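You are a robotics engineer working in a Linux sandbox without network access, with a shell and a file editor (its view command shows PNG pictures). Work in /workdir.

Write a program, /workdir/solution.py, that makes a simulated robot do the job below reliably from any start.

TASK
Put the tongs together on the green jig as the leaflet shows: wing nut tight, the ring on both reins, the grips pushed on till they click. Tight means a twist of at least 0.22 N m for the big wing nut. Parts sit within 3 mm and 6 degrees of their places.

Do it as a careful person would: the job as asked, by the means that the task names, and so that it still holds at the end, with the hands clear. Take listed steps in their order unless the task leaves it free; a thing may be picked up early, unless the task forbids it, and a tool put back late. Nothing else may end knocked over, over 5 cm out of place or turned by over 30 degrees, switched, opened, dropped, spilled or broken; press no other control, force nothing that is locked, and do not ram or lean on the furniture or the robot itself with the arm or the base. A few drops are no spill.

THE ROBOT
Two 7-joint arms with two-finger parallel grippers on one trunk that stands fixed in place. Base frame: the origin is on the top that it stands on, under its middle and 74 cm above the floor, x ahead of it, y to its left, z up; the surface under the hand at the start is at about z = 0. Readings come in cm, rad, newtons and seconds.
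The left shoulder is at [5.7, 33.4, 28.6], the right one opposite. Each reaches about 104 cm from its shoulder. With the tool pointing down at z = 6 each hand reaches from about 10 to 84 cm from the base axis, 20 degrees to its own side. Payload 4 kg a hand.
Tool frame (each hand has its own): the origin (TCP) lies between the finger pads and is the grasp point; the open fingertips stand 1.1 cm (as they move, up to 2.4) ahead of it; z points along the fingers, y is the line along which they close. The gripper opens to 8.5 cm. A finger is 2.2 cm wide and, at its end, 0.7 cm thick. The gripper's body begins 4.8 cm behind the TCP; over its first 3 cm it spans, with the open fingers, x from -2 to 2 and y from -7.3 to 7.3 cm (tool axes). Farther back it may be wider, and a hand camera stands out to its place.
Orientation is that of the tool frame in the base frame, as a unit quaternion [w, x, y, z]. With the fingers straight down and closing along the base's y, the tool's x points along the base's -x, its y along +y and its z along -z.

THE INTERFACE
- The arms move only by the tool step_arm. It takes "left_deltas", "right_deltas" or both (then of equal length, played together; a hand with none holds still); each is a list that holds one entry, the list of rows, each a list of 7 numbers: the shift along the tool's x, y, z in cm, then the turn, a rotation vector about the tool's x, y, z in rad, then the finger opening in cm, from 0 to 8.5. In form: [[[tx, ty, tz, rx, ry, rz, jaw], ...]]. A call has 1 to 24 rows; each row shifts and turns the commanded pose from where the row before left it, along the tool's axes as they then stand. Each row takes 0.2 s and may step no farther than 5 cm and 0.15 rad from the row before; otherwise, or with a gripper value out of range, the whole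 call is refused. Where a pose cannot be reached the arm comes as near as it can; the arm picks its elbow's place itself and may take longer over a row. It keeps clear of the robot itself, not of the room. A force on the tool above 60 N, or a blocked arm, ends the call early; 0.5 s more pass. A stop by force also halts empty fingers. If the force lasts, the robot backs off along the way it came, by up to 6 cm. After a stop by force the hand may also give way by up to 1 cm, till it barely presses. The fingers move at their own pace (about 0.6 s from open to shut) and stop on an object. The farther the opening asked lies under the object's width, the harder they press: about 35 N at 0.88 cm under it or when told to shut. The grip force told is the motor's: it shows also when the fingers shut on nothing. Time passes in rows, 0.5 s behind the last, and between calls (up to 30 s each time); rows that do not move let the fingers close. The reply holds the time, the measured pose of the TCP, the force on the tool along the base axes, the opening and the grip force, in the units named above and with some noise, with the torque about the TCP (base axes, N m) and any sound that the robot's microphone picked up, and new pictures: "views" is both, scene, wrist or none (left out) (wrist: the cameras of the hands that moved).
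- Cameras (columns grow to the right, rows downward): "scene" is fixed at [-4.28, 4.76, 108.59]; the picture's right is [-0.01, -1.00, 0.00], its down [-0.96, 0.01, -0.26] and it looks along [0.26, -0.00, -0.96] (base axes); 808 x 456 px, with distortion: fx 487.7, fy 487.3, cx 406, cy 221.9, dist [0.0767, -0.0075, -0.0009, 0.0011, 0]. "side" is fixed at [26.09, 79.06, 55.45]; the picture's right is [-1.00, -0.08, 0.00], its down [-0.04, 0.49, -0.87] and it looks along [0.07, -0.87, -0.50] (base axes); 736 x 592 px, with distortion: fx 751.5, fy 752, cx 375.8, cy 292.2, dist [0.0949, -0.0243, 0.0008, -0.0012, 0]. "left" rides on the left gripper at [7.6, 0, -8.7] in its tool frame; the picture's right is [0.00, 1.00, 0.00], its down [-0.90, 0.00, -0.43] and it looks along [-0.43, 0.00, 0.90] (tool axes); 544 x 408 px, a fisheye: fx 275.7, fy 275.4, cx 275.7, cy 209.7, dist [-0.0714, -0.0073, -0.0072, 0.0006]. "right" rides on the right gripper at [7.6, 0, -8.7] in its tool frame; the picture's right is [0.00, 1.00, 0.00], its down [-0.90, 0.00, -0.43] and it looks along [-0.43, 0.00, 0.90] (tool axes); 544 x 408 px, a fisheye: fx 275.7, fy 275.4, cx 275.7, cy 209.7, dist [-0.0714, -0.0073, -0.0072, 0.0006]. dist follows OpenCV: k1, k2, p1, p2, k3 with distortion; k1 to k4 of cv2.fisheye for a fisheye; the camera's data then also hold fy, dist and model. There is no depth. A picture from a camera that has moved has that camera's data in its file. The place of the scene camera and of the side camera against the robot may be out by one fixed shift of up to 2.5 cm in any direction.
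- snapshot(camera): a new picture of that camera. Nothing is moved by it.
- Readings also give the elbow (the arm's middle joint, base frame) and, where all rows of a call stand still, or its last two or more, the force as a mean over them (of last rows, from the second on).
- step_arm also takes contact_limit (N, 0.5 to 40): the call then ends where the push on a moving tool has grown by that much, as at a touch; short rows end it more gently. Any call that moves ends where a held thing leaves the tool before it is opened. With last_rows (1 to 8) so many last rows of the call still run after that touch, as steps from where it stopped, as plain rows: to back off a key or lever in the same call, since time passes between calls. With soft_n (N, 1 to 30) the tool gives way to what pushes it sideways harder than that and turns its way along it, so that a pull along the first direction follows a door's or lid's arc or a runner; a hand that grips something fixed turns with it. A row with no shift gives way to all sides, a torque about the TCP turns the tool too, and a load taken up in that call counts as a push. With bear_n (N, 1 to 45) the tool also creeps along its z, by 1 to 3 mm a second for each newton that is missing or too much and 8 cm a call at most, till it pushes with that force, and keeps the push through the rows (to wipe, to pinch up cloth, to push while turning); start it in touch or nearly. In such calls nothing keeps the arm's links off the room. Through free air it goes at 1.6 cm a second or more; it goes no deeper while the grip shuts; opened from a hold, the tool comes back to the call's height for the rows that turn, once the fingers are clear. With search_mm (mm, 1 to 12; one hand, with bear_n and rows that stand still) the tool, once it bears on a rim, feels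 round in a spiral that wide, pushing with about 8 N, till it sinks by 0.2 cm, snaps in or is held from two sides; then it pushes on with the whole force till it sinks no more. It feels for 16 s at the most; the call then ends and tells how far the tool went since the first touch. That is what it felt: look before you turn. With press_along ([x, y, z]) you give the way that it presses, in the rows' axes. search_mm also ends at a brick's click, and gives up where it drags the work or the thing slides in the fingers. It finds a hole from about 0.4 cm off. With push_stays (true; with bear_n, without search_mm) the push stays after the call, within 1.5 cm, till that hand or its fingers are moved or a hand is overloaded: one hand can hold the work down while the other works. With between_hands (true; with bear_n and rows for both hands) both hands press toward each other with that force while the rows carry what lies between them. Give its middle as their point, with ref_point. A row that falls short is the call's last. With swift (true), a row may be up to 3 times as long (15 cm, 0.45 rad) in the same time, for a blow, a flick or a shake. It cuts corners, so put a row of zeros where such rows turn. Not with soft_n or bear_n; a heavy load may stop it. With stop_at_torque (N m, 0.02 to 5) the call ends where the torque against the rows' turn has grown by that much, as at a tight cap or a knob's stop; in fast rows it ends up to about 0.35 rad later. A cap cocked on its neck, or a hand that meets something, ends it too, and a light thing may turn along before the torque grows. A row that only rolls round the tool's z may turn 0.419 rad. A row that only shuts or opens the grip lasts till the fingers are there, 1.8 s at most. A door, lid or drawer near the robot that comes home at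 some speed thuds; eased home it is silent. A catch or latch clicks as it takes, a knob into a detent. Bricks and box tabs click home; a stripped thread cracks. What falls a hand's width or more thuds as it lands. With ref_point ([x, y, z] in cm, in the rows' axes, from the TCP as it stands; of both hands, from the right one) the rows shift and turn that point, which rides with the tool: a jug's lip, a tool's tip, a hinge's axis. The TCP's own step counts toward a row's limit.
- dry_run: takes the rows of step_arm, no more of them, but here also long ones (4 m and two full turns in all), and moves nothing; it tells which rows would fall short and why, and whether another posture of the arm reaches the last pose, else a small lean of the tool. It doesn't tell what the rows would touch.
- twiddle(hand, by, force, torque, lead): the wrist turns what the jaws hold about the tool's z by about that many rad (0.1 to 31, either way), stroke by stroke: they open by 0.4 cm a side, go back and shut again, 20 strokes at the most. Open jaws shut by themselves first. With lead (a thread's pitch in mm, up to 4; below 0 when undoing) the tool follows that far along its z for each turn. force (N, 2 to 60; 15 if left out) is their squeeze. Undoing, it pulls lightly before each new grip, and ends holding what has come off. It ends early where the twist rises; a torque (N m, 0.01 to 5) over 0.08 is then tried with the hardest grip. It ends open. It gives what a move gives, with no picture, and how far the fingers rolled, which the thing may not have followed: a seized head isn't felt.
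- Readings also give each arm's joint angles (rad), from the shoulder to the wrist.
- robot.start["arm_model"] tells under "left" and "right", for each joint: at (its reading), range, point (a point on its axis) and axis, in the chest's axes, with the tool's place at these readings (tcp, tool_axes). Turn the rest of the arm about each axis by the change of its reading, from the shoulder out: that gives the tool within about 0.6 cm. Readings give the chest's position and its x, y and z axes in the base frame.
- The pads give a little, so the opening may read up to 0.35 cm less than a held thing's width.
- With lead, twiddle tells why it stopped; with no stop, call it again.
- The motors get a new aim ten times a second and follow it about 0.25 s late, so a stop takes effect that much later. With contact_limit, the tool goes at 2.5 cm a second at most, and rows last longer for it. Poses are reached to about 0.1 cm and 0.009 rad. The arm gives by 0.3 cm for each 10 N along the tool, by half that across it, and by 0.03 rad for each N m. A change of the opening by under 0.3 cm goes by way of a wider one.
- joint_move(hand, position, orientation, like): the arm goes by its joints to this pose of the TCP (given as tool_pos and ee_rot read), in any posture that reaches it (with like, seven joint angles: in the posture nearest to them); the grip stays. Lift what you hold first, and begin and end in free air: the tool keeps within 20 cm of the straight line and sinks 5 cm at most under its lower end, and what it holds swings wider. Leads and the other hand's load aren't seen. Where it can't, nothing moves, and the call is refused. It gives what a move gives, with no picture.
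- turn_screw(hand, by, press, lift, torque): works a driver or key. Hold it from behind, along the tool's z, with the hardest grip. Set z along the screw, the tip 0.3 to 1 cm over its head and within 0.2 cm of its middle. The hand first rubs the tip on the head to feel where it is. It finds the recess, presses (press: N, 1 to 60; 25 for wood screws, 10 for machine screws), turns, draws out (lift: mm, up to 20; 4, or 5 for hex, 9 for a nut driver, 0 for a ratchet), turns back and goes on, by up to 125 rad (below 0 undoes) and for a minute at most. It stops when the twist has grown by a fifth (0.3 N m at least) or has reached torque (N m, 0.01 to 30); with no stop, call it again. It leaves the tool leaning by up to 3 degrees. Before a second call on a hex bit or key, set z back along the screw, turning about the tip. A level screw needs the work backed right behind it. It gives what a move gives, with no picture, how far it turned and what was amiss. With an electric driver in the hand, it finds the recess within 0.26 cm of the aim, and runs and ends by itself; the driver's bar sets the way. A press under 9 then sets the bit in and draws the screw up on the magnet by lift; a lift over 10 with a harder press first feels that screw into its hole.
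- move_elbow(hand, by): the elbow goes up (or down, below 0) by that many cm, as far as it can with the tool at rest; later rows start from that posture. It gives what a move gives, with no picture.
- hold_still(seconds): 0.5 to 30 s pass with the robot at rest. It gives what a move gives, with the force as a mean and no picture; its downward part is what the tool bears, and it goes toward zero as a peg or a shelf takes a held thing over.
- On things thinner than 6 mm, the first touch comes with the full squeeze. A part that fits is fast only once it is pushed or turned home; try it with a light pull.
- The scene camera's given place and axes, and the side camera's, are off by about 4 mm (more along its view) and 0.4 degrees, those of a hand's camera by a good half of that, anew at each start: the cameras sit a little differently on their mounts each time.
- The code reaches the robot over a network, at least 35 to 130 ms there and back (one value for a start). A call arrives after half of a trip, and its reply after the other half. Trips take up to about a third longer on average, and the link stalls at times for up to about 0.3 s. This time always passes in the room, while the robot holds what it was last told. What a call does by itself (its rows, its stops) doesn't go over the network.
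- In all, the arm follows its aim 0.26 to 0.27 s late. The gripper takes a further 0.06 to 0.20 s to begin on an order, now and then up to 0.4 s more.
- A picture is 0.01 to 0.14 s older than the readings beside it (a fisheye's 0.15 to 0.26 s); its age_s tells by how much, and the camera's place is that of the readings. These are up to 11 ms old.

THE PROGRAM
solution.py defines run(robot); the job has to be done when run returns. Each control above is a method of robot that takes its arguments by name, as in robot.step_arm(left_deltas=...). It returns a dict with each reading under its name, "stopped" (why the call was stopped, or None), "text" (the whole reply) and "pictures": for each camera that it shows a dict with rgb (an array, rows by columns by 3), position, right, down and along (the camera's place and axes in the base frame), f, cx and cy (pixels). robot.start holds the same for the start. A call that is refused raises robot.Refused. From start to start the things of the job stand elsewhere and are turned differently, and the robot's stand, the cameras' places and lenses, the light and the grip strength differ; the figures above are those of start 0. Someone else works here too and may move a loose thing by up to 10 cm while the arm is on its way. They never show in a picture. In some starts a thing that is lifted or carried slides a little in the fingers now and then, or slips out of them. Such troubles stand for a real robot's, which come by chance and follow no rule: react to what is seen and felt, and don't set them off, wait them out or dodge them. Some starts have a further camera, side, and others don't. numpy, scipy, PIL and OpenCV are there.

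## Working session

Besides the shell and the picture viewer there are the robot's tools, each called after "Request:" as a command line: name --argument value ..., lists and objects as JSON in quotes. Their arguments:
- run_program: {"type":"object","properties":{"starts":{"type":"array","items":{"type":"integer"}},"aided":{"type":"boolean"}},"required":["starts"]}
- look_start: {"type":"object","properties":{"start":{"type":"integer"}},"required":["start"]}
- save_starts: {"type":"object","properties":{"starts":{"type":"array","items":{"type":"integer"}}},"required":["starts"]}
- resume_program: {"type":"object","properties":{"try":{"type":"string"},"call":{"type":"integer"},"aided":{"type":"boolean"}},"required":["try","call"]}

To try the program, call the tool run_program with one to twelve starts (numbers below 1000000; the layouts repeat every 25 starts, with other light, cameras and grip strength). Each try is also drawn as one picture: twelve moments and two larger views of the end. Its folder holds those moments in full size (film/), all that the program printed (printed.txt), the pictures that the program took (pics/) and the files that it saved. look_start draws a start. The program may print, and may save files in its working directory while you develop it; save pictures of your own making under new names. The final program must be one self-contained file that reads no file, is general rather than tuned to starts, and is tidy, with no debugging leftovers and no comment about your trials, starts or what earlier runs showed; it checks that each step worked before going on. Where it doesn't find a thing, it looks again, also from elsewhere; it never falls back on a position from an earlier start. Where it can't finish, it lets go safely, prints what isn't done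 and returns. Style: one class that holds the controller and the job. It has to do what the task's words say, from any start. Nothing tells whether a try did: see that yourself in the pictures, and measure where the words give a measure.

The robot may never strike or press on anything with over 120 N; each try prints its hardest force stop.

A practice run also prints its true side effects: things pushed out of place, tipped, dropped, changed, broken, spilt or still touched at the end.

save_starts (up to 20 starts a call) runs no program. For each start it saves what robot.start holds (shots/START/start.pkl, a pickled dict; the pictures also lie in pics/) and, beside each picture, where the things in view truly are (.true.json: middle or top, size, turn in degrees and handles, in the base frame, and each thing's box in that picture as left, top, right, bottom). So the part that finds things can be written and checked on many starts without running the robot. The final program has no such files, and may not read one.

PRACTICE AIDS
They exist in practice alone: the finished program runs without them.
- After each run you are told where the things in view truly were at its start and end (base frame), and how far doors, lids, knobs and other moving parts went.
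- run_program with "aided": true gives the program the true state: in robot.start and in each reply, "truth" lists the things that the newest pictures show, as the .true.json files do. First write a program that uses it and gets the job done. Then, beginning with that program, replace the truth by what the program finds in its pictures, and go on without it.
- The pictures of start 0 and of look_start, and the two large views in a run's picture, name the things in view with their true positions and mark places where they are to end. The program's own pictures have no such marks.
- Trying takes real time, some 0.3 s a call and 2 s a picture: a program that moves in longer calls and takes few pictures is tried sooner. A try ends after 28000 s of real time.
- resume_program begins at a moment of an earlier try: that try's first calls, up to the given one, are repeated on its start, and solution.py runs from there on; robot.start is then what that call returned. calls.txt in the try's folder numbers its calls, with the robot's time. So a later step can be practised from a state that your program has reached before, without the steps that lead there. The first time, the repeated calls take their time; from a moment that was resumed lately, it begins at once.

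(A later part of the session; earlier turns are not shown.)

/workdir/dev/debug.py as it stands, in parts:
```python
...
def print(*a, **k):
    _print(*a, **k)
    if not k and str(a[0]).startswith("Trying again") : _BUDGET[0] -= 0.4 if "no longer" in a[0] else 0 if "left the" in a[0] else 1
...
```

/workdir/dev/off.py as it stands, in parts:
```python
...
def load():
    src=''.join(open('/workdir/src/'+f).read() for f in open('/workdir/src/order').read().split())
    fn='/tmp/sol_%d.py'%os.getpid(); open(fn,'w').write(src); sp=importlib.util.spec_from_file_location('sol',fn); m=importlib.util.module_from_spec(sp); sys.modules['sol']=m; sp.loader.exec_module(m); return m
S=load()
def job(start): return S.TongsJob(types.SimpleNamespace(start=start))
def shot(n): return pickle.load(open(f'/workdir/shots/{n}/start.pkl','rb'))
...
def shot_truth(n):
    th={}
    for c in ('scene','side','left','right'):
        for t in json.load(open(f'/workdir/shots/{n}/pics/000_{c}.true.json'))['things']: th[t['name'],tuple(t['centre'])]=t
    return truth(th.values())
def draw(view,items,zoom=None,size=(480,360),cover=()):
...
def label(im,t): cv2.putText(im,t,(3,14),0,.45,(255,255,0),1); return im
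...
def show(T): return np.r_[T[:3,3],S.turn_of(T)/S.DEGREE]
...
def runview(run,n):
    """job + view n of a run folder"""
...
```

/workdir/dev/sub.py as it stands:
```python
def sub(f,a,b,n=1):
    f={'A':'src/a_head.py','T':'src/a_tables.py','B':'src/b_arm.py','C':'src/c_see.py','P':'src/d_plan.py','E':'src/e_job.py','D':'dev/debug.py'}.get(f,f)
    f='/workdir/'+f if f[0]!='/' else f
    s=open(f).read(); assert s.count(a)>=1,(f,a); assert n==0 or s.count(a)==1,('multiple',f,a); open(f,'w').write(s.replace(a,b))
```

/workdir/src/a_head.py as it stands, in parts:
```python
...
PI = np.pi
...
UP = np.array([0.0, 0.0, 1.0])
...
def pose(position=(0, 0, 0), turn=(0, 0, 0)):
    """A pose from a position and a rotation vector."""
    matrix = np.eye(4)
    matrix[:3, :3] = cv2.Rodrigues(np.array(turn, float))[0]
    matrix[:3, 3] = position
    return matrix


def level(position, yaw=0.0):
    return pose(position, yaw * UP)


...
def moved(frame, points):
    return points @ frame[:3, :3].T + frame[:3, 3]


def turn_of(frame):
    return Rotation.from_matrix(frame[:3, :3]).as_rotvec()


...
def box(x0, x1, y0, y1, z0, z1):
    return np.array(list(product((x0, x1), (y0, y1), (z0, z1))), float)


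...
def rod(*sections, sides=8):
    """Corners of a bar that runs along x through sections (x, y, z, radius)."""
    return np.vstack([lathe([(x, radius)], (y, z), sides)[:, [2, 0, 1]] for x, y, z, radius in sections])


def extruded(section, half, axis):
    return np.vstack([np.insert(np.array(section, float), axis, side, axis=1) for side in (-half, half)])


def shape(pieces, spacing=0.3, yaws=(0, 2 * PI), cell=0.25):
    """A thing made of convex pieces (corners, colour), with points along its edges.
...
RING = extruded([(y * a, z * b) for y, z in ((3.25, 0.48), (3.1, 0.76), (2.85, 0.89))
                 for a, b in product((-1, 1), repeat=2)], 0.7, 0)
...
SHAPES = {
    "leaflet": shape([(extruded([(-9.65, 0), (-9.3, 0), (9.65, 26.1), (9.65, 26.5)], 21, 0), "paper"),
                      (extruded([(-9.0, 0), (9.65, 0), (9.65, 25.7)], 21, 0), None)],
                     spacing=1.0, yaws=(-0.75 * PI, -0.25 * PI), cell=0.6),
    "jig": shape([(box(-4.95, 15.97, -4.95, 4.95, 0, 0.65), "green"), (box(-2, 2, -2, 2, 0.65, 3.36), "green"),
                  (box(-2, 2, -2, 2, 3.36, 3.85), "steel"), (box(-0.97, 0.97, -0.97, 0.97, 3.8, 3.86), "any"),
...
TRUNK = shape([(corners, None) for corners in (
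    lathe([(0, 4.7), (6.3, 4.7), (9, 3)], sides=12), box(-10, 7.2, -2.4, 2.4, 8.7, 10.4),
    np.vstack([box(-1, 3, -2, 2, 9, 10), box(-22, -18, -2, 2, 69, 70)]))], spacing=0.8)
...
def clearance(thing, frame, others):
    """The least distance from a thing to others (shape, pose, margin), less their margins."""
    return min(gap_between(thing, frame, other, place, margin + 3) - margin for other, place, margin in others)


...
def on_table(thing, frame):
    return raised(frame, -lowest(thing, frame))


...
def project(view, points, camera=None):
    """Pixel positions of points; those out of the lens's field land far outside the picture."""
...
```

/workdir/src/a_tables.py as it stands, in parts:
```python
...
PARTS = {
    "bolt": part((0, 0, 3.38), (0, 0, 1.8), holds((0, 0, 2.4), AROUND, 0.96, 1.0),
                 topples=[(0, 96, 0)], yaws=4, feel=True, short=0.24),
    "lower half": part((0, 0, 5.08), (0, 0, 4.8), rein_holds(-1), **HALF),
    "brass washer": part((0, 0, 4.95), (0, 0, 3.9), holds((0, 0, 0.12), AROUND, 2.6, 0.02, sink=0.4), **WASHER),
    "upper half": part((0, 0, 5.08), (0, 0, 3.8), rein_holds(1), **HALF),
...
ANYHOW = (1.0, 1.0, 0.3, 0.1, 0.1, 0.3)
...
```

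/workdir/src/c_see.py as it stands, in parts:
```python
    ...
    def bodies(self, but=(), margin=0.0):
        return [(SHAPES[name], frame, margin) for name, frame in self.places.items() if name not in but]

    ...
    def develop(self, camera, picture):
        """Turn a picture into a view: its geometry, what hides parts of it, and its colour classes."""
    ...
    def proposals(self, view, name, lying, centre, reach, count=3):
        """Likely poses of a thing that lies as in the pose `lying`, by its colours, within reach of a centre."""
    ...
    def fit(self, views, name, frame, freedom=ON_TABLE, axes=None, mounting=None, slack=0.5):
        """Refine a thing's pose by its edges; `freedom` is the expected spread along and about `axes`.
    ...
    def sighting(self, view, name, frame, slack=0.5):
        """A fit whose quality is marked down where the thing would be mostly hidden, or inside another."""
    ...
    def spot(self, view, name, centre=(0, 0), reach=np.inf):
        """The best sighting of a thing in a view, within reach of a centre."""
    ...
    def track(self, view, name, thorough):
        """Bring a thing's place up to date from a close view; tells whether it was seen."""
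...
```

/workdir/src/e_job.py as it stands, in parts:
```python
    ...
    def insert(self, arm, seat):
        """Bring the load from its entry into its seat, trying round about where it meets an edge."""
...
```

```bash
cd /workdir; cat > /tmp/t2.py <<'E'
import sys; sys.path.insert(0,'dev')
from off import *
ims=[]
for run,ns,name in (('036_start1',(29,31),'brass washer'),('036_start1',(51,53),'ring'),('036_start1',(118,120),'first grip')):
    vs=[]
    for n in ns:
        j,v=runview(run,n); j.strayed=set(j.strayed)|set(getattr(j,'fallen',()))|{name}; j.mirages=[]; j.tried=[]
        print([ (t['name'],t['centre'],t['yaw'],t['tilt']) for t in j.reading.get('truth',[]) if name.split()[-1] in t['name']], list(j.mountings), show(v.tool))
        j.track(v,name,True); vs.append(v)
        ims.append(label(draw(v,[(name,j.places[name])],zoom=40),f'{n}'))
    free=j.fit(vs,name,j.places[name],S.ANYHOW,slack=.8); print('free',show(free.pose),free.quality,free.support,free.contrast)
    for lying in [np.eye(4),*S.PARTS[name].topples]:
        for yaw in (0,.25,1.57,1.8):
            T=S.on_table(S.SHAPES[name],S.level(free.pose[:3,3],yaw)@lying); f=j.fit(vs,name,T,slack=.3); print('  flat',show(f.pose),'%.2f %.2f %.2f'%(f.quality,f.support,f.contrast))
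cv2.imwrite('/tmp/a.png',np.vstack([np.hstack(ims[0::2]),np.hstack(ims[1::2])]))
E
python3 /tmp/t2.py
```

```text
[('brass washer', [45.9, 21.9, 0.1], 145.0, 180), ('steel washer', [34.5, 25.6, 2.3], -112.0, 0)] ['right', 'left', 'scene'] [  38.09   29.19   12.56  119.99 -134.02    0.18]
[('brass washer', [45.9, 21.9, 0.1], 145.0, 180), ('steel washer', [34.5, 25.6, 2.3], -112.0, 0)] ['right', 'left', 'scene'] [  36.74   31.15   12.42   68.92 -166.28   -0.  ]
free [ 45.79  21.93   0.04  -1.82 -10.97   1.08] 0.877694121167127 0.8384879219431192 0.9691752526898118
  flat [45.76 21.94  0.    0.    0.    0.82] 0.81 0.74 0.96
  flat [45.75 21.94  0.    0.    0.   14.87] 0.81 0.74 0.96
  flat [45.75 21.94  0.    0.    0.   90.93] 0.81 0.74 0.96
  flat [ 45.75  21.94   0.     0.     0.   103.11] 0.81 0.74 0.96
  flat [45.76 21.94  0.    0.    0.    0.82] 0.81 0.74 0.96
  flat [45.75 21.94  0.    0.    0.   14.87] 0.81 0.74 0.96
  flat [45.75 21.94  0.    0.    0.   90.93] 0.81 0.74 0.96
  flat [ 45.75  21.94   0.     0.     0.   103.11] 0.81 0.74 0.96
[('rein ring', [40.7, 11.3, 0.7], 47.0, 90)] ['right', 'left', 'scene'] [ 48.79   6.28  12.22 -50.3  172.47   0.36]
[('rein ring', [40.7, 11.3, 0.7], 47.0, 90)] ['right', 'left', 'scene'] [  49.18    9.36   12.4     0.18 -179.77   -0.  ]
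free [ 40.9   11.37   0.63   8.77 -10.81  14.  ] 0.5498532905212755 0.6310324144452881 0.3604353346985794
  flat [41.04 11.34  0.89  0.    0.    6.66] 0.39 0.51 0.10
  flat [40.8  11.3   0.89  0.    0.   15.98] 0.46 0.62 0.09
  flat [40.9  11.31  0.89  0.    0.   91.67] 0.05 0.07 0.00
  flat [ 40.9   11.37   0.89   0.     0.   102.37] 0.02 0.03 0.00
  flat [ 40.87  11.33   0.7  -10.21  89.58  10.21] 0.56 0.64 0.40
  flat [ 40.8   11.32   0.7  -12.19  89.4   12.19] 0.58 0.63 0.48
  flat [ 40.9   11.54   0.7  -71.59  67.77  71.59] 0.04 0.06 0.01
  flat [ 40.89  11.45   0.7  -74.29  65.91  74.29] 0.03 0.05 0.00
[('wooden grip', [35.9, -41.3, 1.1], 100.0, 90), ('wooden grip', [47.4, -38.8, 1.1], -168.0, 90)] ['right', 'left', 'scene'] [  29.43  -46.35   12.83 -138.5   114.43   -0.36]
[('wooden grip', [35.9, -41.3, 1.1], 100.0, 90), ('wooden grip', [47.4, -38.8, 1.1], -168.0, 90)] ['right', 'left', 'scene'] [  27.52  -47.54   12.39   69.14 -166.19   -0.  ]
free [ 35.92 -41.1    1.01 -22.3   -3.99  11.84] 0.5586183524285383 0.5366555302758176 0.6098649374515535
  flat [ 35.86 -40.86   1.1    0.     0.     9.38] 0.34 0.39 0.22
  flat [ 35.85 -41.07   1.1    0.     0.    13.82] 0.46 0.45 0.49
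  flat [ 35.77 -40.73   1.1    0.     0.    89.47] 0.06 0.08 0.02
  flat [ 36.18 -40.6    1.1    0.     0.    97.45] 0.07 0.09 0.01
```

View /tmp/a.png

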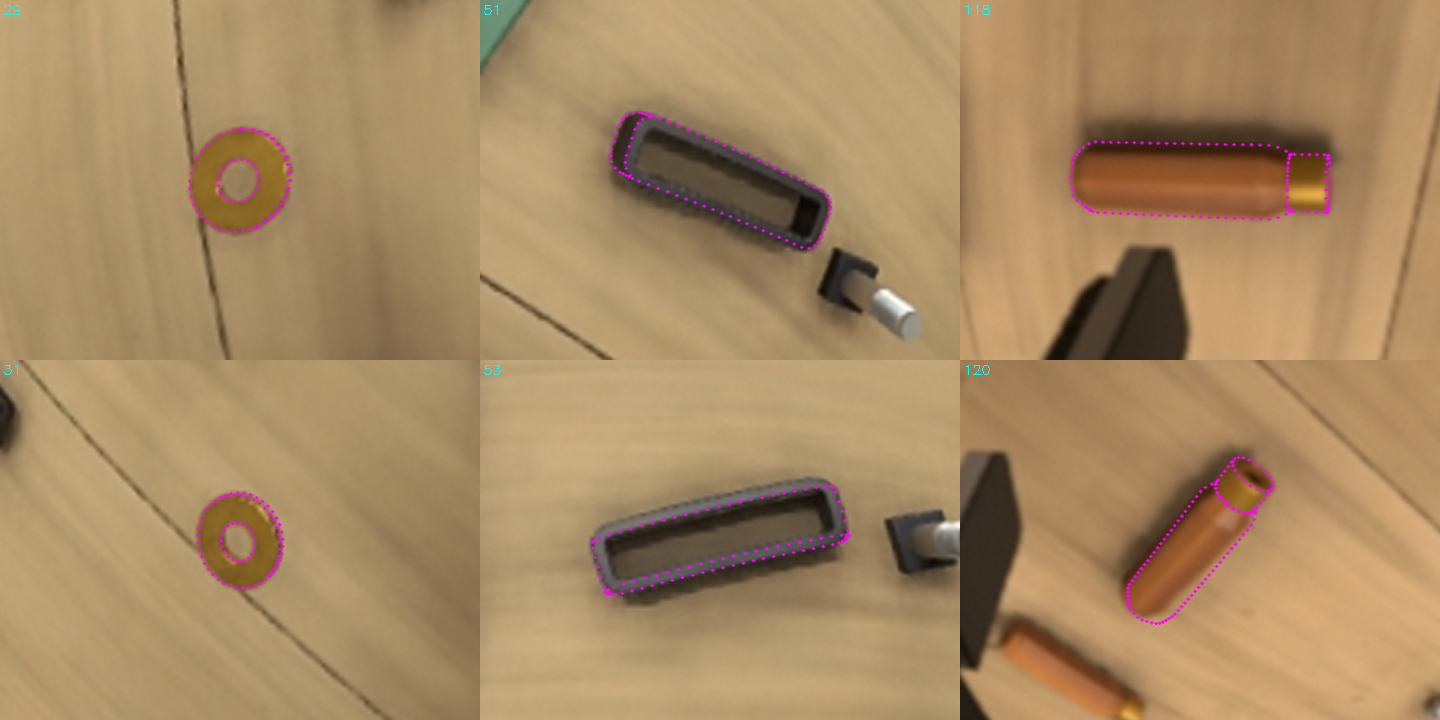

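```bash
cd /workdir; cat > /tmp/t3.py <<'E'
import sys; sys.path.insert(0,'dev')
from off import *
def views(ns,name):
    vs=[]
    for n in ns:
        j,v=runview('036_start1',n); vs.append(v)
    j.strayed|={name}
    return j,vs
j,vs=views((51,53),'ring')
T=S.level((40.8,11.32,.7),np.radians(15.5))@S.pose(turn=(0,np.pi/2,0))
for hy in (2.8,2.9,3.0):
  for hz in (.5,.56,.62,.68):
    S.SHAPES['ring']=S.shape([(S.RING,'black'),(S.box(-.7,.7,-hy,hy,-hz,hz),'any')],yaws=(0,np.pi))
    f=j.fit(vs,'ring',T,slack=.3); g=j.fit(vs,'ring',S.level((40.8,11.32,.89),np.radians(15.5)),slack=.3); print(hy,hz,show(f.pose),'%.2f %.2f %.2f | %.2f'%(f.quality,f.support,f.contrast,g.quality))
j,vs=views((118,120),'first grip')
T=S.level((35.9,-41.1,1.1),np.radians(12))
for r in (1.0,1.05,1.1):
  for a,b in ((-2.5,.88),(-2.0,.88),(-2.0,.8)):
   for e,re in ((3.8,.85),(3.6,.6)):
    S.SHAPES['first grip']=S.shape([(S.rod((-3.05,0,0,b),(a,0,0,r),(e,0,0,r),(4.25,0,0,re),sides=16),'orange'),(S.rod((-4.25,0,0,.9),(-3.05,0,0,.9),sides=20),'brass')])
    f=j.fit(vs,'first grip',T,slack=.3); print(r,a,b,e,show(f.pose),'%.2f %.2f %.2f'%(f.quality,f.support,f.contrast))
E
python3 /tmp/t3.py
```

```text
2.8 0.5 [ 40.83  11.33   0.7  -12.51  89.37  12.51] 0.55 0.57 0.51 | 0.46
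2.8 0.56 [ 40.75  11.31   0.7  -12.03  89.41  12.03] 0.55 0.63 0.37 | 0.47
2.8 0.62 [ 40.72  11.31   0.7  -12.77  89.34  12.77] 0.61 0.74 0.30 | 0.44
2.8 0.68 [ 40.76  11.31   0.7  -12.42  89.38  12.42] 0.58 0.65 0.40 | 0.43
2.9 0.5 [ 40.83  11.33   0.7  -12.53  89.37  12.53] 0.57 0.60 0.51 | 0.45
2.9 0.56 [ 40.7   11.3    0.7  -12.37  89.38  12.37] 0.55 0.67 0.28 | 0.45
2.9 0.62 [ 40.72  11.3    0.7  -12.84  89.33  12.84] 0.64 0.79 0.31 | 0.47
2.9 0.68 [ 40.74  11.31   0.7  -13.11  89.3   13.11] 0.60 0.71 0.35 | 0.47
3.0 0.5 [ 40.83  11.33   0.7  -12.59  89.36  12.59] 0.55 0.57 0.51 | 0.44
3.0 0.56 [ 40.73  11.31   0.7  -12.57  89.36  12.57] 0.56 0.66 0.33 | 0.44
3.0 0.62 [ 40.72  11.31   0.7  -12.77  89.34  12.77] 0.61 0.74 0.31 | 0.44
3.0 0.68 [ 40.76  11.32   0.7  -12.43  89.38  12.43] 0.57 0.64 0.41 | 0.43
1.0 -2.5 0.88 3.8 [ 35.87 -41.16   1.1    0.     0.    12.03] 0.68 0.69 0.64
1.0 -2.5 0.88 3.6 [ 35.91 -41.15   1.1    0.     0.    11.96] 0.68 0.69 0.66
1.0 -2.0 0.88 3.8 [ 35.87 -41.16   1.1    0.     0.    11.97] 0.68 0.69 0.63
1.0 -2.0 0.88 3.6 [ 35.92 -41.15   1.1    0.     0.    11.88] 0.67 0.69 0.65
1.0 -2.0 0.8 3.8 [ 35.87 -41.15   1.1    0.     0.    11.87] 0.68 0.70 0.63
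1.0 -2.0 0.8 3.6 [ 35.93 -41.14   1.1    0.     0.    11.63] 0.68 0.69 0.64
1.05 -2.5 0.88 3.8 [ 35.87 -41.15   1.1    0.     0.    12.51] 0.63 0.63 0.63
1.05 -2.5 0.88 3.6 [ 35.9  -41.15   1.1    0.     0.    12.34] 0.63 0.62 0.65
1.05 -2.0 0.88 3.8 [ 35.87 -41.15   1.1    0.     0.    12.5 ] 0.63 0.63 0.62
1.05 -2.0 0.88 3.6 [ 35.9  -41.15   1.1    0.     0.    12.29] 0.63 0.62 0.65
1.05 -2.0 0.8 3.8 [ 35.87 -41.14   1.1    0.     0.    12.4 ] 0.63 0.63 0.62
1.05 -2.0 0.8 3.6 [ 35.91 -41.14   1.1    0.     0.    12.23] 0.63 0.63 0.65
1.1 -2.5 0.88 3.8 [ 35.86 -41.13   1.1    0.     0.    13.09] 0.56 0.55 0.58
1.1 -2.5 0.88 3.6 [ 35.89 -41.13   1.1    0.     0.    12.88] 0.55 0.53 0.61
1.1 -2.0 0.88 3.8 [ 35.87 -41.13   1.1    0.     0.    13.06] 0.56 0.55 0.58
1.1 -2.0 0.88 3.6 [ 35.88 -41.13   1.1    0.     0.    12.88] 0.56 0.54 0.60
1.1 -2.0 0.8 3.8 [ 35.87 -41.12   1.1    0.     0.    13.04] 0.55 0.54 0.58
1.1 -2.0 0.8 3.6 [ 35.89 -41.12   1.1    0.     0.    12.84] 0.55 0.53 0.60
```

```bash
cd /workdir; cat > /tmp/t3.py <<'E'
import sys; sys.path.insert(0,'dev')
from off import *
def views(ns,name):
    vs=[]
    for n in ns:
        j,v=runview('036_start1',n); vs.append(v)
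    j.strayed|={name}
    return j,vs
ims=[]
j,vs=views((51,53),'ring')
T=S.level((40.8,11.32,.7),np.radians(15.5))@S.pose(turn=(0,np.pi/2,0))
S.SHAPES['ring']=S.shape([(S.RING,'black'),(S.box(-.7,.7,-2.92,2.92,-.62,.62),'any')],yaws=(0,np.pi))
f=j.fit(vs,'ring',T,slack=.3); ims+=[draw(v,[('ring',f.pose)],zoom=12,size=(700,400)) for v in vs]
for v in vs:
    g=j.spot(v,'ring',(40,11),5); print(show(g.pose),g.quality)
j,vs=views((118,120),'first grip')
T=S.level((35.9,-41.1,1.1),np.radians(12))
r,a,b,e,re=1.0,-2.5,.88,3.7,.7
S.SHAPES['first grip']=S.shape([(S.rod((-3.05,0,0,b),(a,0,0,r),(e,0,0,r),(4.25,0,0,re),sides=16),'orange'),(S.rod((-4.25,0,0,.9),(-3.05,0,0,.9),sides=20),'brass')])
f=j.fit(vs,'first grip',T,slack=.3); ims+=[draw(v,[('first grip',f.pose)],zoom=12,size=(700,400)) for v in vs]
cv2.imwrite('/tmp/a.png',np.vstack([np.hstack(ims[:2]),np.hstack(ims[2:])]))
E
python3 /tmp/t3.py; grep -A12 "PICK first grip" runs/035*/log.txt runs/034*/log.txt | grep " g[34]" | cut -c1-220 | head -3
```

```text
[  40.75   11.21    0.93  119.52   15.53 -116.5 ] 0.7469277354606176
[ 40.96  11.38   1.91 -15.93  -3.79  15.97] 0.5987456830532448
runs/035_start4/log.txt-   #308 r step2  [45.46 2.27 2.62|0.0 0.0 -6.3] e [-0.09  0.03 -0.1 ] F [-0.5  0.1 -0.4] Tz -0.02 w 2.22 g38  
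runs/035_start4/log.txt-   #309 r step2  [45.46 2.27 2.62|0.0 0.0 -6.3] e [-0.09  0.03 -0.1 ] F [-0.3  0.3  0.3] Tz 0.0 w 2.22 g39  
runs/035_start4/log.txt-   #310 r step3  [45.42 2.38 4.15|0.0 0.0 -6.3] e [ 0.02  0.07 -0.07] F [-0.3  0.  -0.5] Tz -0.02 w 2.22 g39 held [45.48 2.41 2.63|0.0 0.0 -6.3] 
```

View /tmp/a.png

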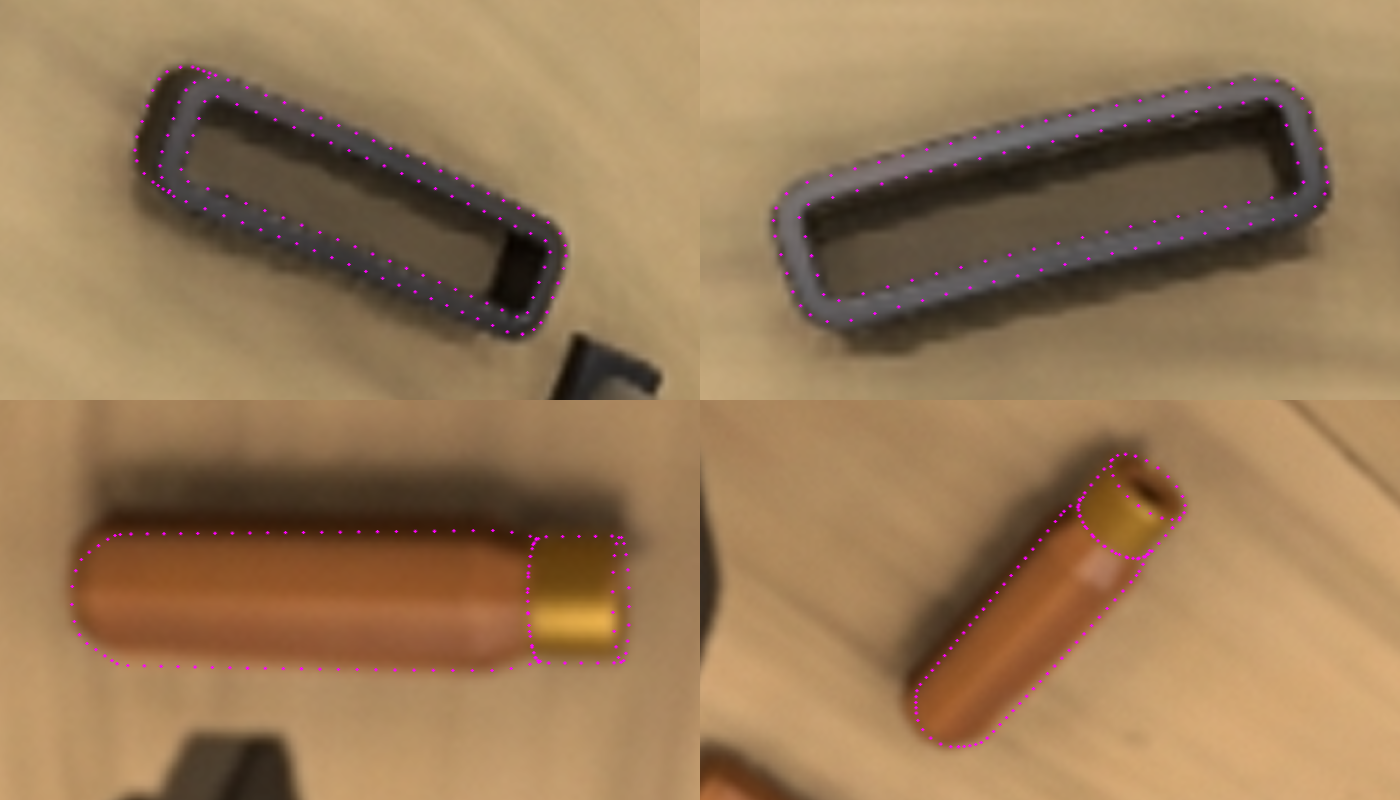

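```bash
cd /workdir; PYTHONPATH=dev python3 - <<'E'
from sub import sub
sub('A','''"ring": shape([(RING, "black")], yaws=(0, PI)),''','''"ring": shape([(RING, "black"), (box(-0.7, 0.7, -2.92, 2.92, -0.62, 0.62), "any")], yaws=(0, PI)),''')
sub('A','''GRIP = shape([(rod((-3.05, 0, 0, 0.88), (-2.5, 0, 0, 1.1), (3.8, 0, 0, 1.1), (4.25, 0, 0, 0.85)), "orange"),
              (rod((-4.25, 0, 0, 0.9), (-3.05, 0, 0, 0.9), sides=20), "brass")])''','''GRIP = shape([(rod((-3.05, 0, 0, 0.88), (-2.3, 0, 0, 1.06), (3.7, 0, 0, 1.0), (4.25, 0, 0, 0.7), sides=16), "orange"),
              (rod((-4.25, 0, 0, 0.9), (-3.05, 0, 0, 0.9), sides=16), "brass")])''')
E
cat > /tmp/t4.py <<'E'
import sys; sys.path.insert(0,'dev')
from off import *
name='ring'
for n in (51,53,52):
    j,v=runview('036_start1',n); j.strayed|={name}; j.mirages=[]
    for lying in [S.pose((0,0,.97)),S.on_table(S.SHAPES[name],S.PARTS[name].topples[0])]:
        for sc,T in j.proposals(v,name,lying,(40,11),5 if n!=52 else np.inf):
            f=j.sighting(v,name,T); print(n,'%.2f'%sc,show(T),show(f.pose),'%.2f'%f.quality)
E
python3 /tmp/t4.py
```

```text
51 0.32 [40.75 11.5   0.97  0.    0.   20.  ] [40.63 10.77  1.93 -7.31  0.28 16.29] 0.65
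51 0.29 [ 40.5   15.25   0.97   0.     0.   170.  ] [ 40.62  12.88   3.89   3.97  -6.37 172.71] 0.23
51 0.25 [40.5  13.5   0.97  0.    0.    0.  ] [40.68 13.58  1.76 -9.25 -8.25  2.2 ] 0.37
51 0.72 [  40.75   11.5     0.7   119.03   16.12 -119.03] [  40.75   11.21    0.93  119.52   15.53 -116.5 ] 0.75
51 0.47 [  41.25    9.75    0.7   119.03   16.12 -119.03] [  41.09    9.97    1.1   119.05   18.56 -118.94] 0.44
51 0.43 [  40.25   13.25    0.7   119.03   16.12 -119.03] [  40.41   12.26    1.52  117.76   14.49 -116.84] 0.45
53 0.27 [41.   11.25  0.97  0.    0.   20.  ] [ 40.96  11.38   1.91 -15.93  -3.79  15.97] 0.60
53 0.23 [40.5  14.5   0.97  0.    0.    0.  ] [ 40.86  14.16   4.34 -10.88  -0.23   2.93] 0.27
53 0.15 [42.25 15.25  0.97  0.    0.   50.  ] [41.78 13.49  4.32 -2.21 -4.21 26.7 ] 0.22
53 0.42 [  41.     11.25    0.7   119.03   16.12 -119.03] [  40.97   11.33    1.03  112.18   12.68 -120.81] 0.56
53 0.25 [40.5  13.25  0.7  -8.08 89.74  8.08] [ 40.53  12.94   1.57 -15.19  92.73  10.54] 0.34
53 0.25 [  41.5     9.5     0.7   119.03   16.12 -119.03] [  41.35   10.25    1.33  117.94   19.33 -120.94] 0.32
52 0.72 [40.25 59.75  0.97  0.    0.   90.  ] [ 40.41  60.     0.99  23.62 -23.47  87.7 ] 0.55
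52 0.68 [42.   59.75  0.97  0.    0.   90.  ] [ 41.98  60.01   0.98  23.63 -23.56  87.71] 0.54
52 0.67 [37.75 59.5   0.97  0.    0.   90.  ] [ 37.77  60.     1.    23.71 -23.48  87.74] 0.64
52 0.68 [  40.5    11.25    0.7   119.03   16.12 -119.03] [  40.65   11.24    0.84  120.52   16.85 -118.55] 0.67
52 0.43 [  40.     13.      0.7   119.03   16.12 -119.03] [  40.09   13.03    0.69  136.97   13.61 -111.99] 0.34
52 0.42 [ 40.5   59.75   0.7  -71.17  68.05  71.17] [ 40.37  59.66   0.69 -72.69  71.94  65.51] 0.20
```

```bash
cd /workdir; cat > /tmp/t5.py <<'E'
import sys; sys.path.insert(0,'dev')
from off import *
ims=[]
for n in range(15):
    t=shot_truth(n); P=np.array([T[:2,3] for k,T in t.items() if k not in('leaflet',)]); print(n,P.min(0),P.max(0))
    s=shot(n); j=job(s); v=j.develop('scene',s['pictures']['scene']); im=v.rgb[:,:,::-1].astype(np.uint8).copy()
    for y in (-70,55,60):
        uv=S.project(v,np.c_[np.arange(2,76,2.),np.full(37,y),np.zeros(37)])
        for p in uv: cv2.circle(im,tuple(p.astype(int).tolist()),1,(255,0,255),-1)
    ims.append(label(cv2.resize(im,None,fx=.5,fy=.5,interpolation=cv2.INTER_AREA),str(n)))
ims.append(ims[0]*0)
cv2.imwrite('/tmp/a.png',np.vstack([np.hstack(ims[i:i+4]) for i in range(0,16,4)]))
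print([ (t['name'],t.get('size')) for t in json.load(open('shots/0/pics/000_scene.true.json'))['things']])
E
python3 /tmp/t5.py
```

```text
0 [ 12.7 -40.9] [52.6 28.8]
1 [ 16.73 -47.6 ] [49.2 31.2]
2 [ 17.1 -38.4] [40.1 33.2]
3 [ 24.8 -37.9] [43.5 34.8]
4 [ 16.6 -46.5] [36.8 31.7]
5 [ 18.5 -39.2] [43.3 46.4]
6 [ 20.85 -35.6 ] [47.9 32. ]
7 [ 15.24 -45.1 ] [45.3 26.3]
8 [ 21.6 -53.5] [40.8 26.4]
9 [ 24.3 -36.6] [44.7 33.1]
10 [ 20.9 -28.8] [52.9 30.9]
11 [ 13.1 -32.8] [43.8 36.9]
12 [ 15.65 -43.8 ] [45.1 36. ]
13 [ 17.07 -47.3 ] [45.2 38.2]
14 [ 18.73 -49.5 ] [47.5 28.2]
[('pivot bolt', [1.7, 1.7, 4.3]), ('grooved tong half', [2.0, 4.3, 31.3]), ('brass washer', [2.6, 2.6, 0.2]), ('grooved tong half', [2.0, 4.3, 31.3]), ('steel washer', [2.3, 2.3, 0.2]), ('rein ring', [1.4, 6.6, 2.0]), ('big wing nut', [4.7, 1.8, 2.2]), ('wooden grip', [2.2, 2.2, 8.5]), ('wooden grip', [2.2, 2.2, 8.5]), ('leaflet', [42.0, 19.3, 26.5]), ('tong rest', [25.0, 12.0, 2.2]), ('peg board', [11.0, 5.0, 2.8])]
```

View /tmp/a.png

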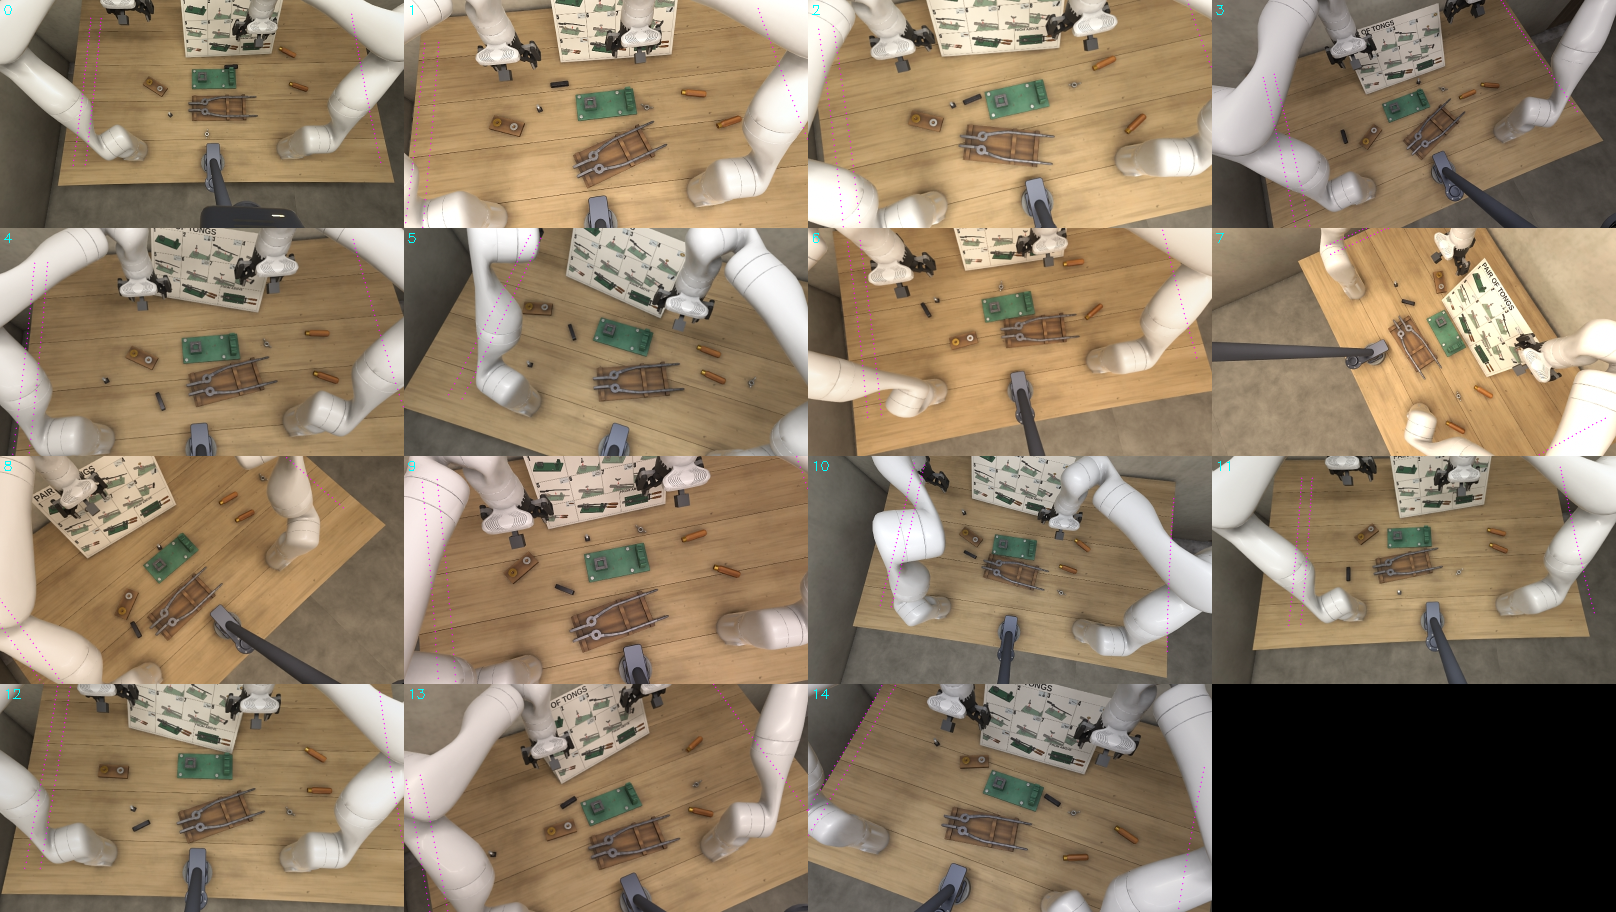

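```bash
cd /workdir; PYTHONPATH=dev python3 - <<'E'
from sub import sub
sub('T','(76.0, 60.0)','(76.0, 57.0)')
sub('C','''        free = self.fit(views, name, self.places[name], ANYHOW, slack=0.8)
        lying = max([np.eye(4), *PARTS[name].topples], key=lambda lying: lying[2, :3] @ free.pose[2, :3])
        flat = pose(free.pose[:3, 3], np.cross(free.pose[:3, :3] @ lying[2, :3], UP)) @ pose(turn=turn_of(free.pose))
        flat = self.fit(views, name, on_table(SHAPES[name], flat), slack=0.3)
        best = flat if flat.quality > free.quality - 0.04 else free
''','''        thing, free = SHAPES[name], self.fit(views, name, self.places[name], ANYHOW, slack=0.8)
        flat = max((self.fit(views, name, laid_down(thing, free.pose, lying), slack=0.4)
                    for lying in (np.eye(4), *PARTS[name].topples)), key=quality)
        leans = clearance(thing, free.pose, self.bodies((name,)) + [(TRUNK, np.eye(4), 0)]) < 0.2
        best = flat if flat.quality > free.quality - (0.04 if leans else 0.15) else free
''')
sub('A','''def overhang(tool):''','''def laid_down(thing, frame, lying):
    """The nearest pose in which a thing lies on the table as it does in the pose `lying`."""
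    middle, top = pose(moved(frame, (thing.low + thing.high) / 2)), frame[:3, :3] @ lying[2, :3]
    axis = np.cross(top, UP) + 1e-9 * frame[:3, 0]
    return on_table(thing, middle @ pose(turn=axis / norm(axis) * np.arccos(np.clip(top[2], -1, 1))) @ inv(middle) @ frame)


def overhang(tool):''')
E
grep -n "ring" runs/036_start1/log.txt | grep "fit v\|spot v" | head -12 | cut -c1-170;  grep -n "ring" runs/03[345]_start4/log.txt | grep "fit v\|spot v" | head -20 | cut -c1-170
```

```text
44:  spot v12 ring  [-10.27 9.63 0.97|0.0 0.0 90.7] q0.91 seen1.00 T[-10.29   9.66   1.  ] y-89 t0
55:  fit v15 ring [-10.29 9.54 0.97|0.0 0.0 90.0] d [-0.09 0.02 0.00|0.0 0.0 -0.7] q0.89 s0.90 c0.86 seen0.62 T[-10.29   9.66   1.  ] y-89 t0
253:  fit v47 ring [-10.32 9.62 0.97|0.0 0.0 90.4] d [0.08 0.03 0.00|0.0 0.0 0.4] q0.80 s0.77 c0.86 seen1.00 T[-10.29   9.66   1.  ] y-89 t0
254:  spot v47 ring r2 [-10.32 9.62 0.97|0.0 0.0 90.4] q0.80 seen1.00 T[-10.29   9.66   1.  ] y-89 t0
261:  fit v48 ring [-10.32 9.68 0.97|0.0 0.0 90.8] d [0.06 -0.00 0.00|0.0 0.0 0.4] q0.87 s0.87 c0.87 seen1.00 T[-10.29   9.66   1.  ] y-89 t0
266:  fit v49 ring [-10.51 9.66 0.97|0.0 0.0 90.8] d [-0.01 0.19 0.00|0.0 0.0 0.0] q0.77 s0.78 c0.72 seen0.84 T[-10.49   9.65   1.  ] y-89 t0
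281:  fit v53 ring [-10.32 9.62 0.97|0.0 0.0 90.4] d [0.00 0.00 0.00|0.0 0.0 0.0] q0.00 s0.00 c0.00 seen1.00 T[-12.27   1.15   0.7 ] y137 t90
282:  spot v53 ring r2 [-9.20 7.76 0.97|0.0 0.0 90.2] q0.19 seen1.00 T[-12.27   1.15   0.7 ] y137 t90
283:  spot v53 ring r13 [-12.29 1.26 0.97|0.0 0.0 106.4] q0.46 seen1.00 T[-12.27   1.15   0.7 ] y137 t90
407:  fit v73 ring [-10.32 9.62 0.97|0.0 0.0 90.4] d [0.00 0.00 0.00|0.0 0.0 0.0] q0.00 s0.00 c0.00 seen1.00 T[-12.27   1.15   0.7 ] y137 t90
408:  spot v73 ring r2 [-10.07 10.62 0.97|0.0 0.0 110.2] q0.00 seen1.00 T[-12.27   1.15   0.7 ] y137 t90
409:  spot v73 ring r13 [-12.34 1.05 0.97|0.0 0.0 102.4] q0.47 seen1.00 T[-12.27   1.15   0.7 ] y137 t90
runs/034_start4/log.txt:123:  fit v59 ring [-13.77 -17.95 1.00|0.0 0.0 -160.7] d [0.12 -0.03 0.00|0.0 0.0 -1.9] q0.67 s0.72 c0.54 seen1.00 T[-13.74 -17.94   1.  ] y199 t0
runs/034_start4/log.txt:124:  spot v59 ring r2 [-13.77 -17.95 1.00|0.0 0.0 -160.8] q0.67 seen1.00 T[-13.74 -17.94   1.  ] y199 t0
runs/034_start4/log.txt:133:  fit v60 ring [-13.74 -17.89 1.00|0.0 0.0 -161.2] d [-0.05 -0.04 0.00|0.0 0.0 -0.4] q0.39 s0.48 c0.16 seen1.00 T[-13.74 -17.94   1.  ] y199 t
runs/034_start4/log.txt:141:  fit v61 ring [-13.77 -17.98 1.00|0.0 0.0 -160.7] d [0.00 0.03 0.00|0.0 0.0 0.0] q0.66 s0.73 c0.51 seen1.00 T[-13.74 -17.94   1.  ] y199 t0
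runs/034_start4/log.txt:142:  spot v61 ring r2 [-13.77 -17.98 1.00|0.0 0.0 -160.8] q0.66 seen1.00 T[-13.74 -17.94   1.  ] y199 t0
runs/034_start4/log.txt:151:  fit v62 ring [-13.74 -17.90 1.00|0.0 0.0 -161.1] d [-0.06 -0.06 0.00|0.0 0.0 -0.3] q0.37 s0.47 c0.15 seen1.00 T[-13.74 -17.94   1.  ] y199 t
runs/034_start4/log.txt:159:  fit v63 ring [-13.74 -17.96 1.00|0.0 0.0 -161.1] d [-0.03 -0.01 0.00|0.0 0.0 -0.4] q0.68 s0.75 c0.51 seen1.00 T[-13.74 -17.94   1.  ] y199 t
runs/034_start4/log.txt:160:  spot v63 ring r2 [-13.74 -17.96 1.00|0.0 0.0 -161.2] q0.68 seen1.00 T[-13.74 -17.94   1.  ] y199 t0
runs/034_start4/log.txt:169:  fit v64 ring [-13.75 -17.92 1.00|0.0 0.0 -161.2] d [-0.01 -0.04 0.00|0.0 0.0 0.0] q0.39 s0.49 c0.15 seen1.00 T[-13.74 -17.94   1.  ] y199 t0
runs/034_start4/log.txt:177:  fit v65 ring [-13.77 -17.96 1.00|0.0 0.0 -161.1] d [0.03 -0.01 0.00|0.0 0.0 0.1] q0.67 s0.74 c0.52 seen1.00 T[-13.74 -17.94   1.  ] y199 t0
runs/034_start4/log.txt:178:  spot v65 ring r2 [-13.77 -17.96 1.00|0.0 0.0 -161.2] q0.67 seen1.00 T[-13.74 -17.94   1.  ] y199 t0
runs/034_start4/log.txt:187:  fit v66 ring [-13.73 -17.93 1.00|0.0 0.0 -161.2] d [-0.05 -0.01 0.00|0.0 0.0 -0.1] q0.41 s0.50 c0.21 seen1.00 T[-13.74 -17.94   1.  ] y199 t
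runs/034_start4/log.txt:195:  fit v67 ring [-13.76 -17.97 1.00|0.0 0.0 -160.8] d [-0.01 0.01 0.00|0.0 0.0 0.3] q0.67 s0.73 c0.53 seen1.00 T[-13.74 -17.94   1.  ] y199 t0
runs/034_start4/log.txt:196:  spot v67 ring r2 [-13.76 -17.97 1.00|0.0 0.0 -160.8] q0.67 seen1.00 T[-13.74 -17.94   1.  ] y199 t0
runs/034_start4/log.txt:205:  fit v68 ring [-13.76 -17.94 1.00|0.0 0.0 -161.5] d [-0.01 -0.02 0.00|0.0 0.0 -0.7] q0.44 s0.53 c0.22 seen1.00 T[-13.74 -17.94   1.  ] y199 t
runs/034_start4/log.txt:213:  fit v69 ring [-13.77 -17.93 1.00|0.0 0.0 -160.8] d [-0.00 -0.04 0.00|0.0 0.0 0.1] q0.66 s0.72 c0.54 seen1.00 T[-13.74 -17.94   1.  ] y199 t0
runs/034_start4/log.txt:214:  spot v69 ring r2 [-13.78 -17.93 1.00|0.0 0.0 -160.8] q0.67 seen1.00 T[-13.74 -17.94   1.  ] y199 t0
runs/034_start4/log.txt:223:  fit v70 ring [-13.71 -18.01 1.00|0.0 0.0 -161.1] d [-0.04 0.10 0.00|0.0 0.0 -0.4] q0.41 s0.51 c0.18 seen1.00 T[-13.74 -17.94   1.  ] y199 t0
runs/035_start4/log.txt:17:  fit v59 ring [-13.73 -17.93 1.00|0.0 0.0 -161.0] d [0.07 -0.04 0.00|0.0 0.0 -2.2] q0.84 s0.89 c0.71 seen1.00 T[-13.74 -17.94   1.  ] y199 t0
runs/035_start4/log.txt:18:  spot v59 ring r2 [-13.72 -17.92 0.97|0.0 0.0 -161.0] q0.84 seen1.00 T[-13.74 -17.94   1.  ] y199 t0
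```

```bash
cd /workdir; cat > /tmp/t6.py <<'E'
import sys; sys.path.insert(0,'dev')
from off import *
from itertools import product
cases=[]
for run,ns in (('036_start1',(47,48)),('035_start4',(59,60))):
    L=[runview(run,n) for n in ns]; j=L[-1][0]; cases.append((j,[v for _,v in L],j.places['ring']))
L=[runview('036_start1',n) for n in (51,53)]; cases.append((L[-1][0],[v for _,v in L],S.level((40.75,11.32,.7),np.radians(15.5))@S.pose(turn=(0,np.pi/2,0))))
for Y,Z,X,r in product((3.25,3.3),(.89,.94,.98),(.65,.7),(0.41,.55)):
    R=S.extruded([(y*a,z*b) for y,z in ((Y,Z-r),(Y-.3*r,Z-.3*r),(Y-r,Z)) for a,b in product((-1,1),repeat=2)],X,0)
    S.SHAPES['ring']=S.shape([(R,'black'),(S.box(-X,X,-2.92,2.92,-.62,.62),'any')],yaws=(0,np.pi))
    q=[j.fit(vs,'ring',T,slack=.3).quality for j,vs,T in cases]; print(Y,Z,X,r,np.array(q),'%.2f'%sum(q))
E
python3 /tmp/t6.py
```

```text
3.25 0.89 0.65 0.41 [0.77 0.69 0.64] 2.10
3.25 0.89 0.65 0.55 [0.74 0.67 0.61] 2.03
3.25 0.89 0.7 0.41 [0.81 0.75 0.65] 2.21
3.25 0.89 0.7 0.55 [0.81 0.76 0.62] 2.19
3.25 0.94 0.65 0.41 [0.82 0.7  0.74] 2.27
3.25 0.94 0.65 0.55 [0.82 0.7  0.72] 2.24
3.25 0.94 0.7 0.41 [0.83 0.73 0.74] 2.30
3.25 0.94 0.7 0.55 [0.83 0.74 0.73] 2.31
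3.25 0.98 0.65 0.41 [0.84 0.69 0.77] 2.30
3.25 0.98 0.65 0.55 [0.84 0.7  0.76] 2.30
3.25 0.98 0.7 0.41 [0.81 0.69 0.77] 2.27
3.25 0.98 0.7 0.55 [0.82 0.71 0.77] 2.30
3.3 0.89 0.65 0.41 [0.74 0.67 0.64] 2.06
3.3 0.89 0.65 0.55 [0.76 0.68 0.63] 2.06
3.3 0.89 0.7 0.41 [0.78 0.73 0.65] 2.16
3.3 0.89 0.7 0.55 [0.81 0.75 0.63] 2.18
3.3 0.94 0.65 0.41 [0.79 0.67 0.73] 2.19
3.3 0.94 0.65 0.55 [0.81 0.7  0.73] 2.25
3.3 0.94 0.7 0.41 [0.79 0.7  0.73] 2.21
3.3 0.94 0.7 0.55 [0.82 0.73 0.73] 2.29
3.3 0.98 0.65 0.41 [0.79 0.65 0.75] 2.20
3.3 0.98 0.65 0.55 [0.82 0.69 0.77] 2.28
3.3 0.98 0.7 0.41 [0.76 0.64 0.75] 2.15
3.3 0.98 0.7 0.55 [0.8  0.69 0.77] 2.25
```

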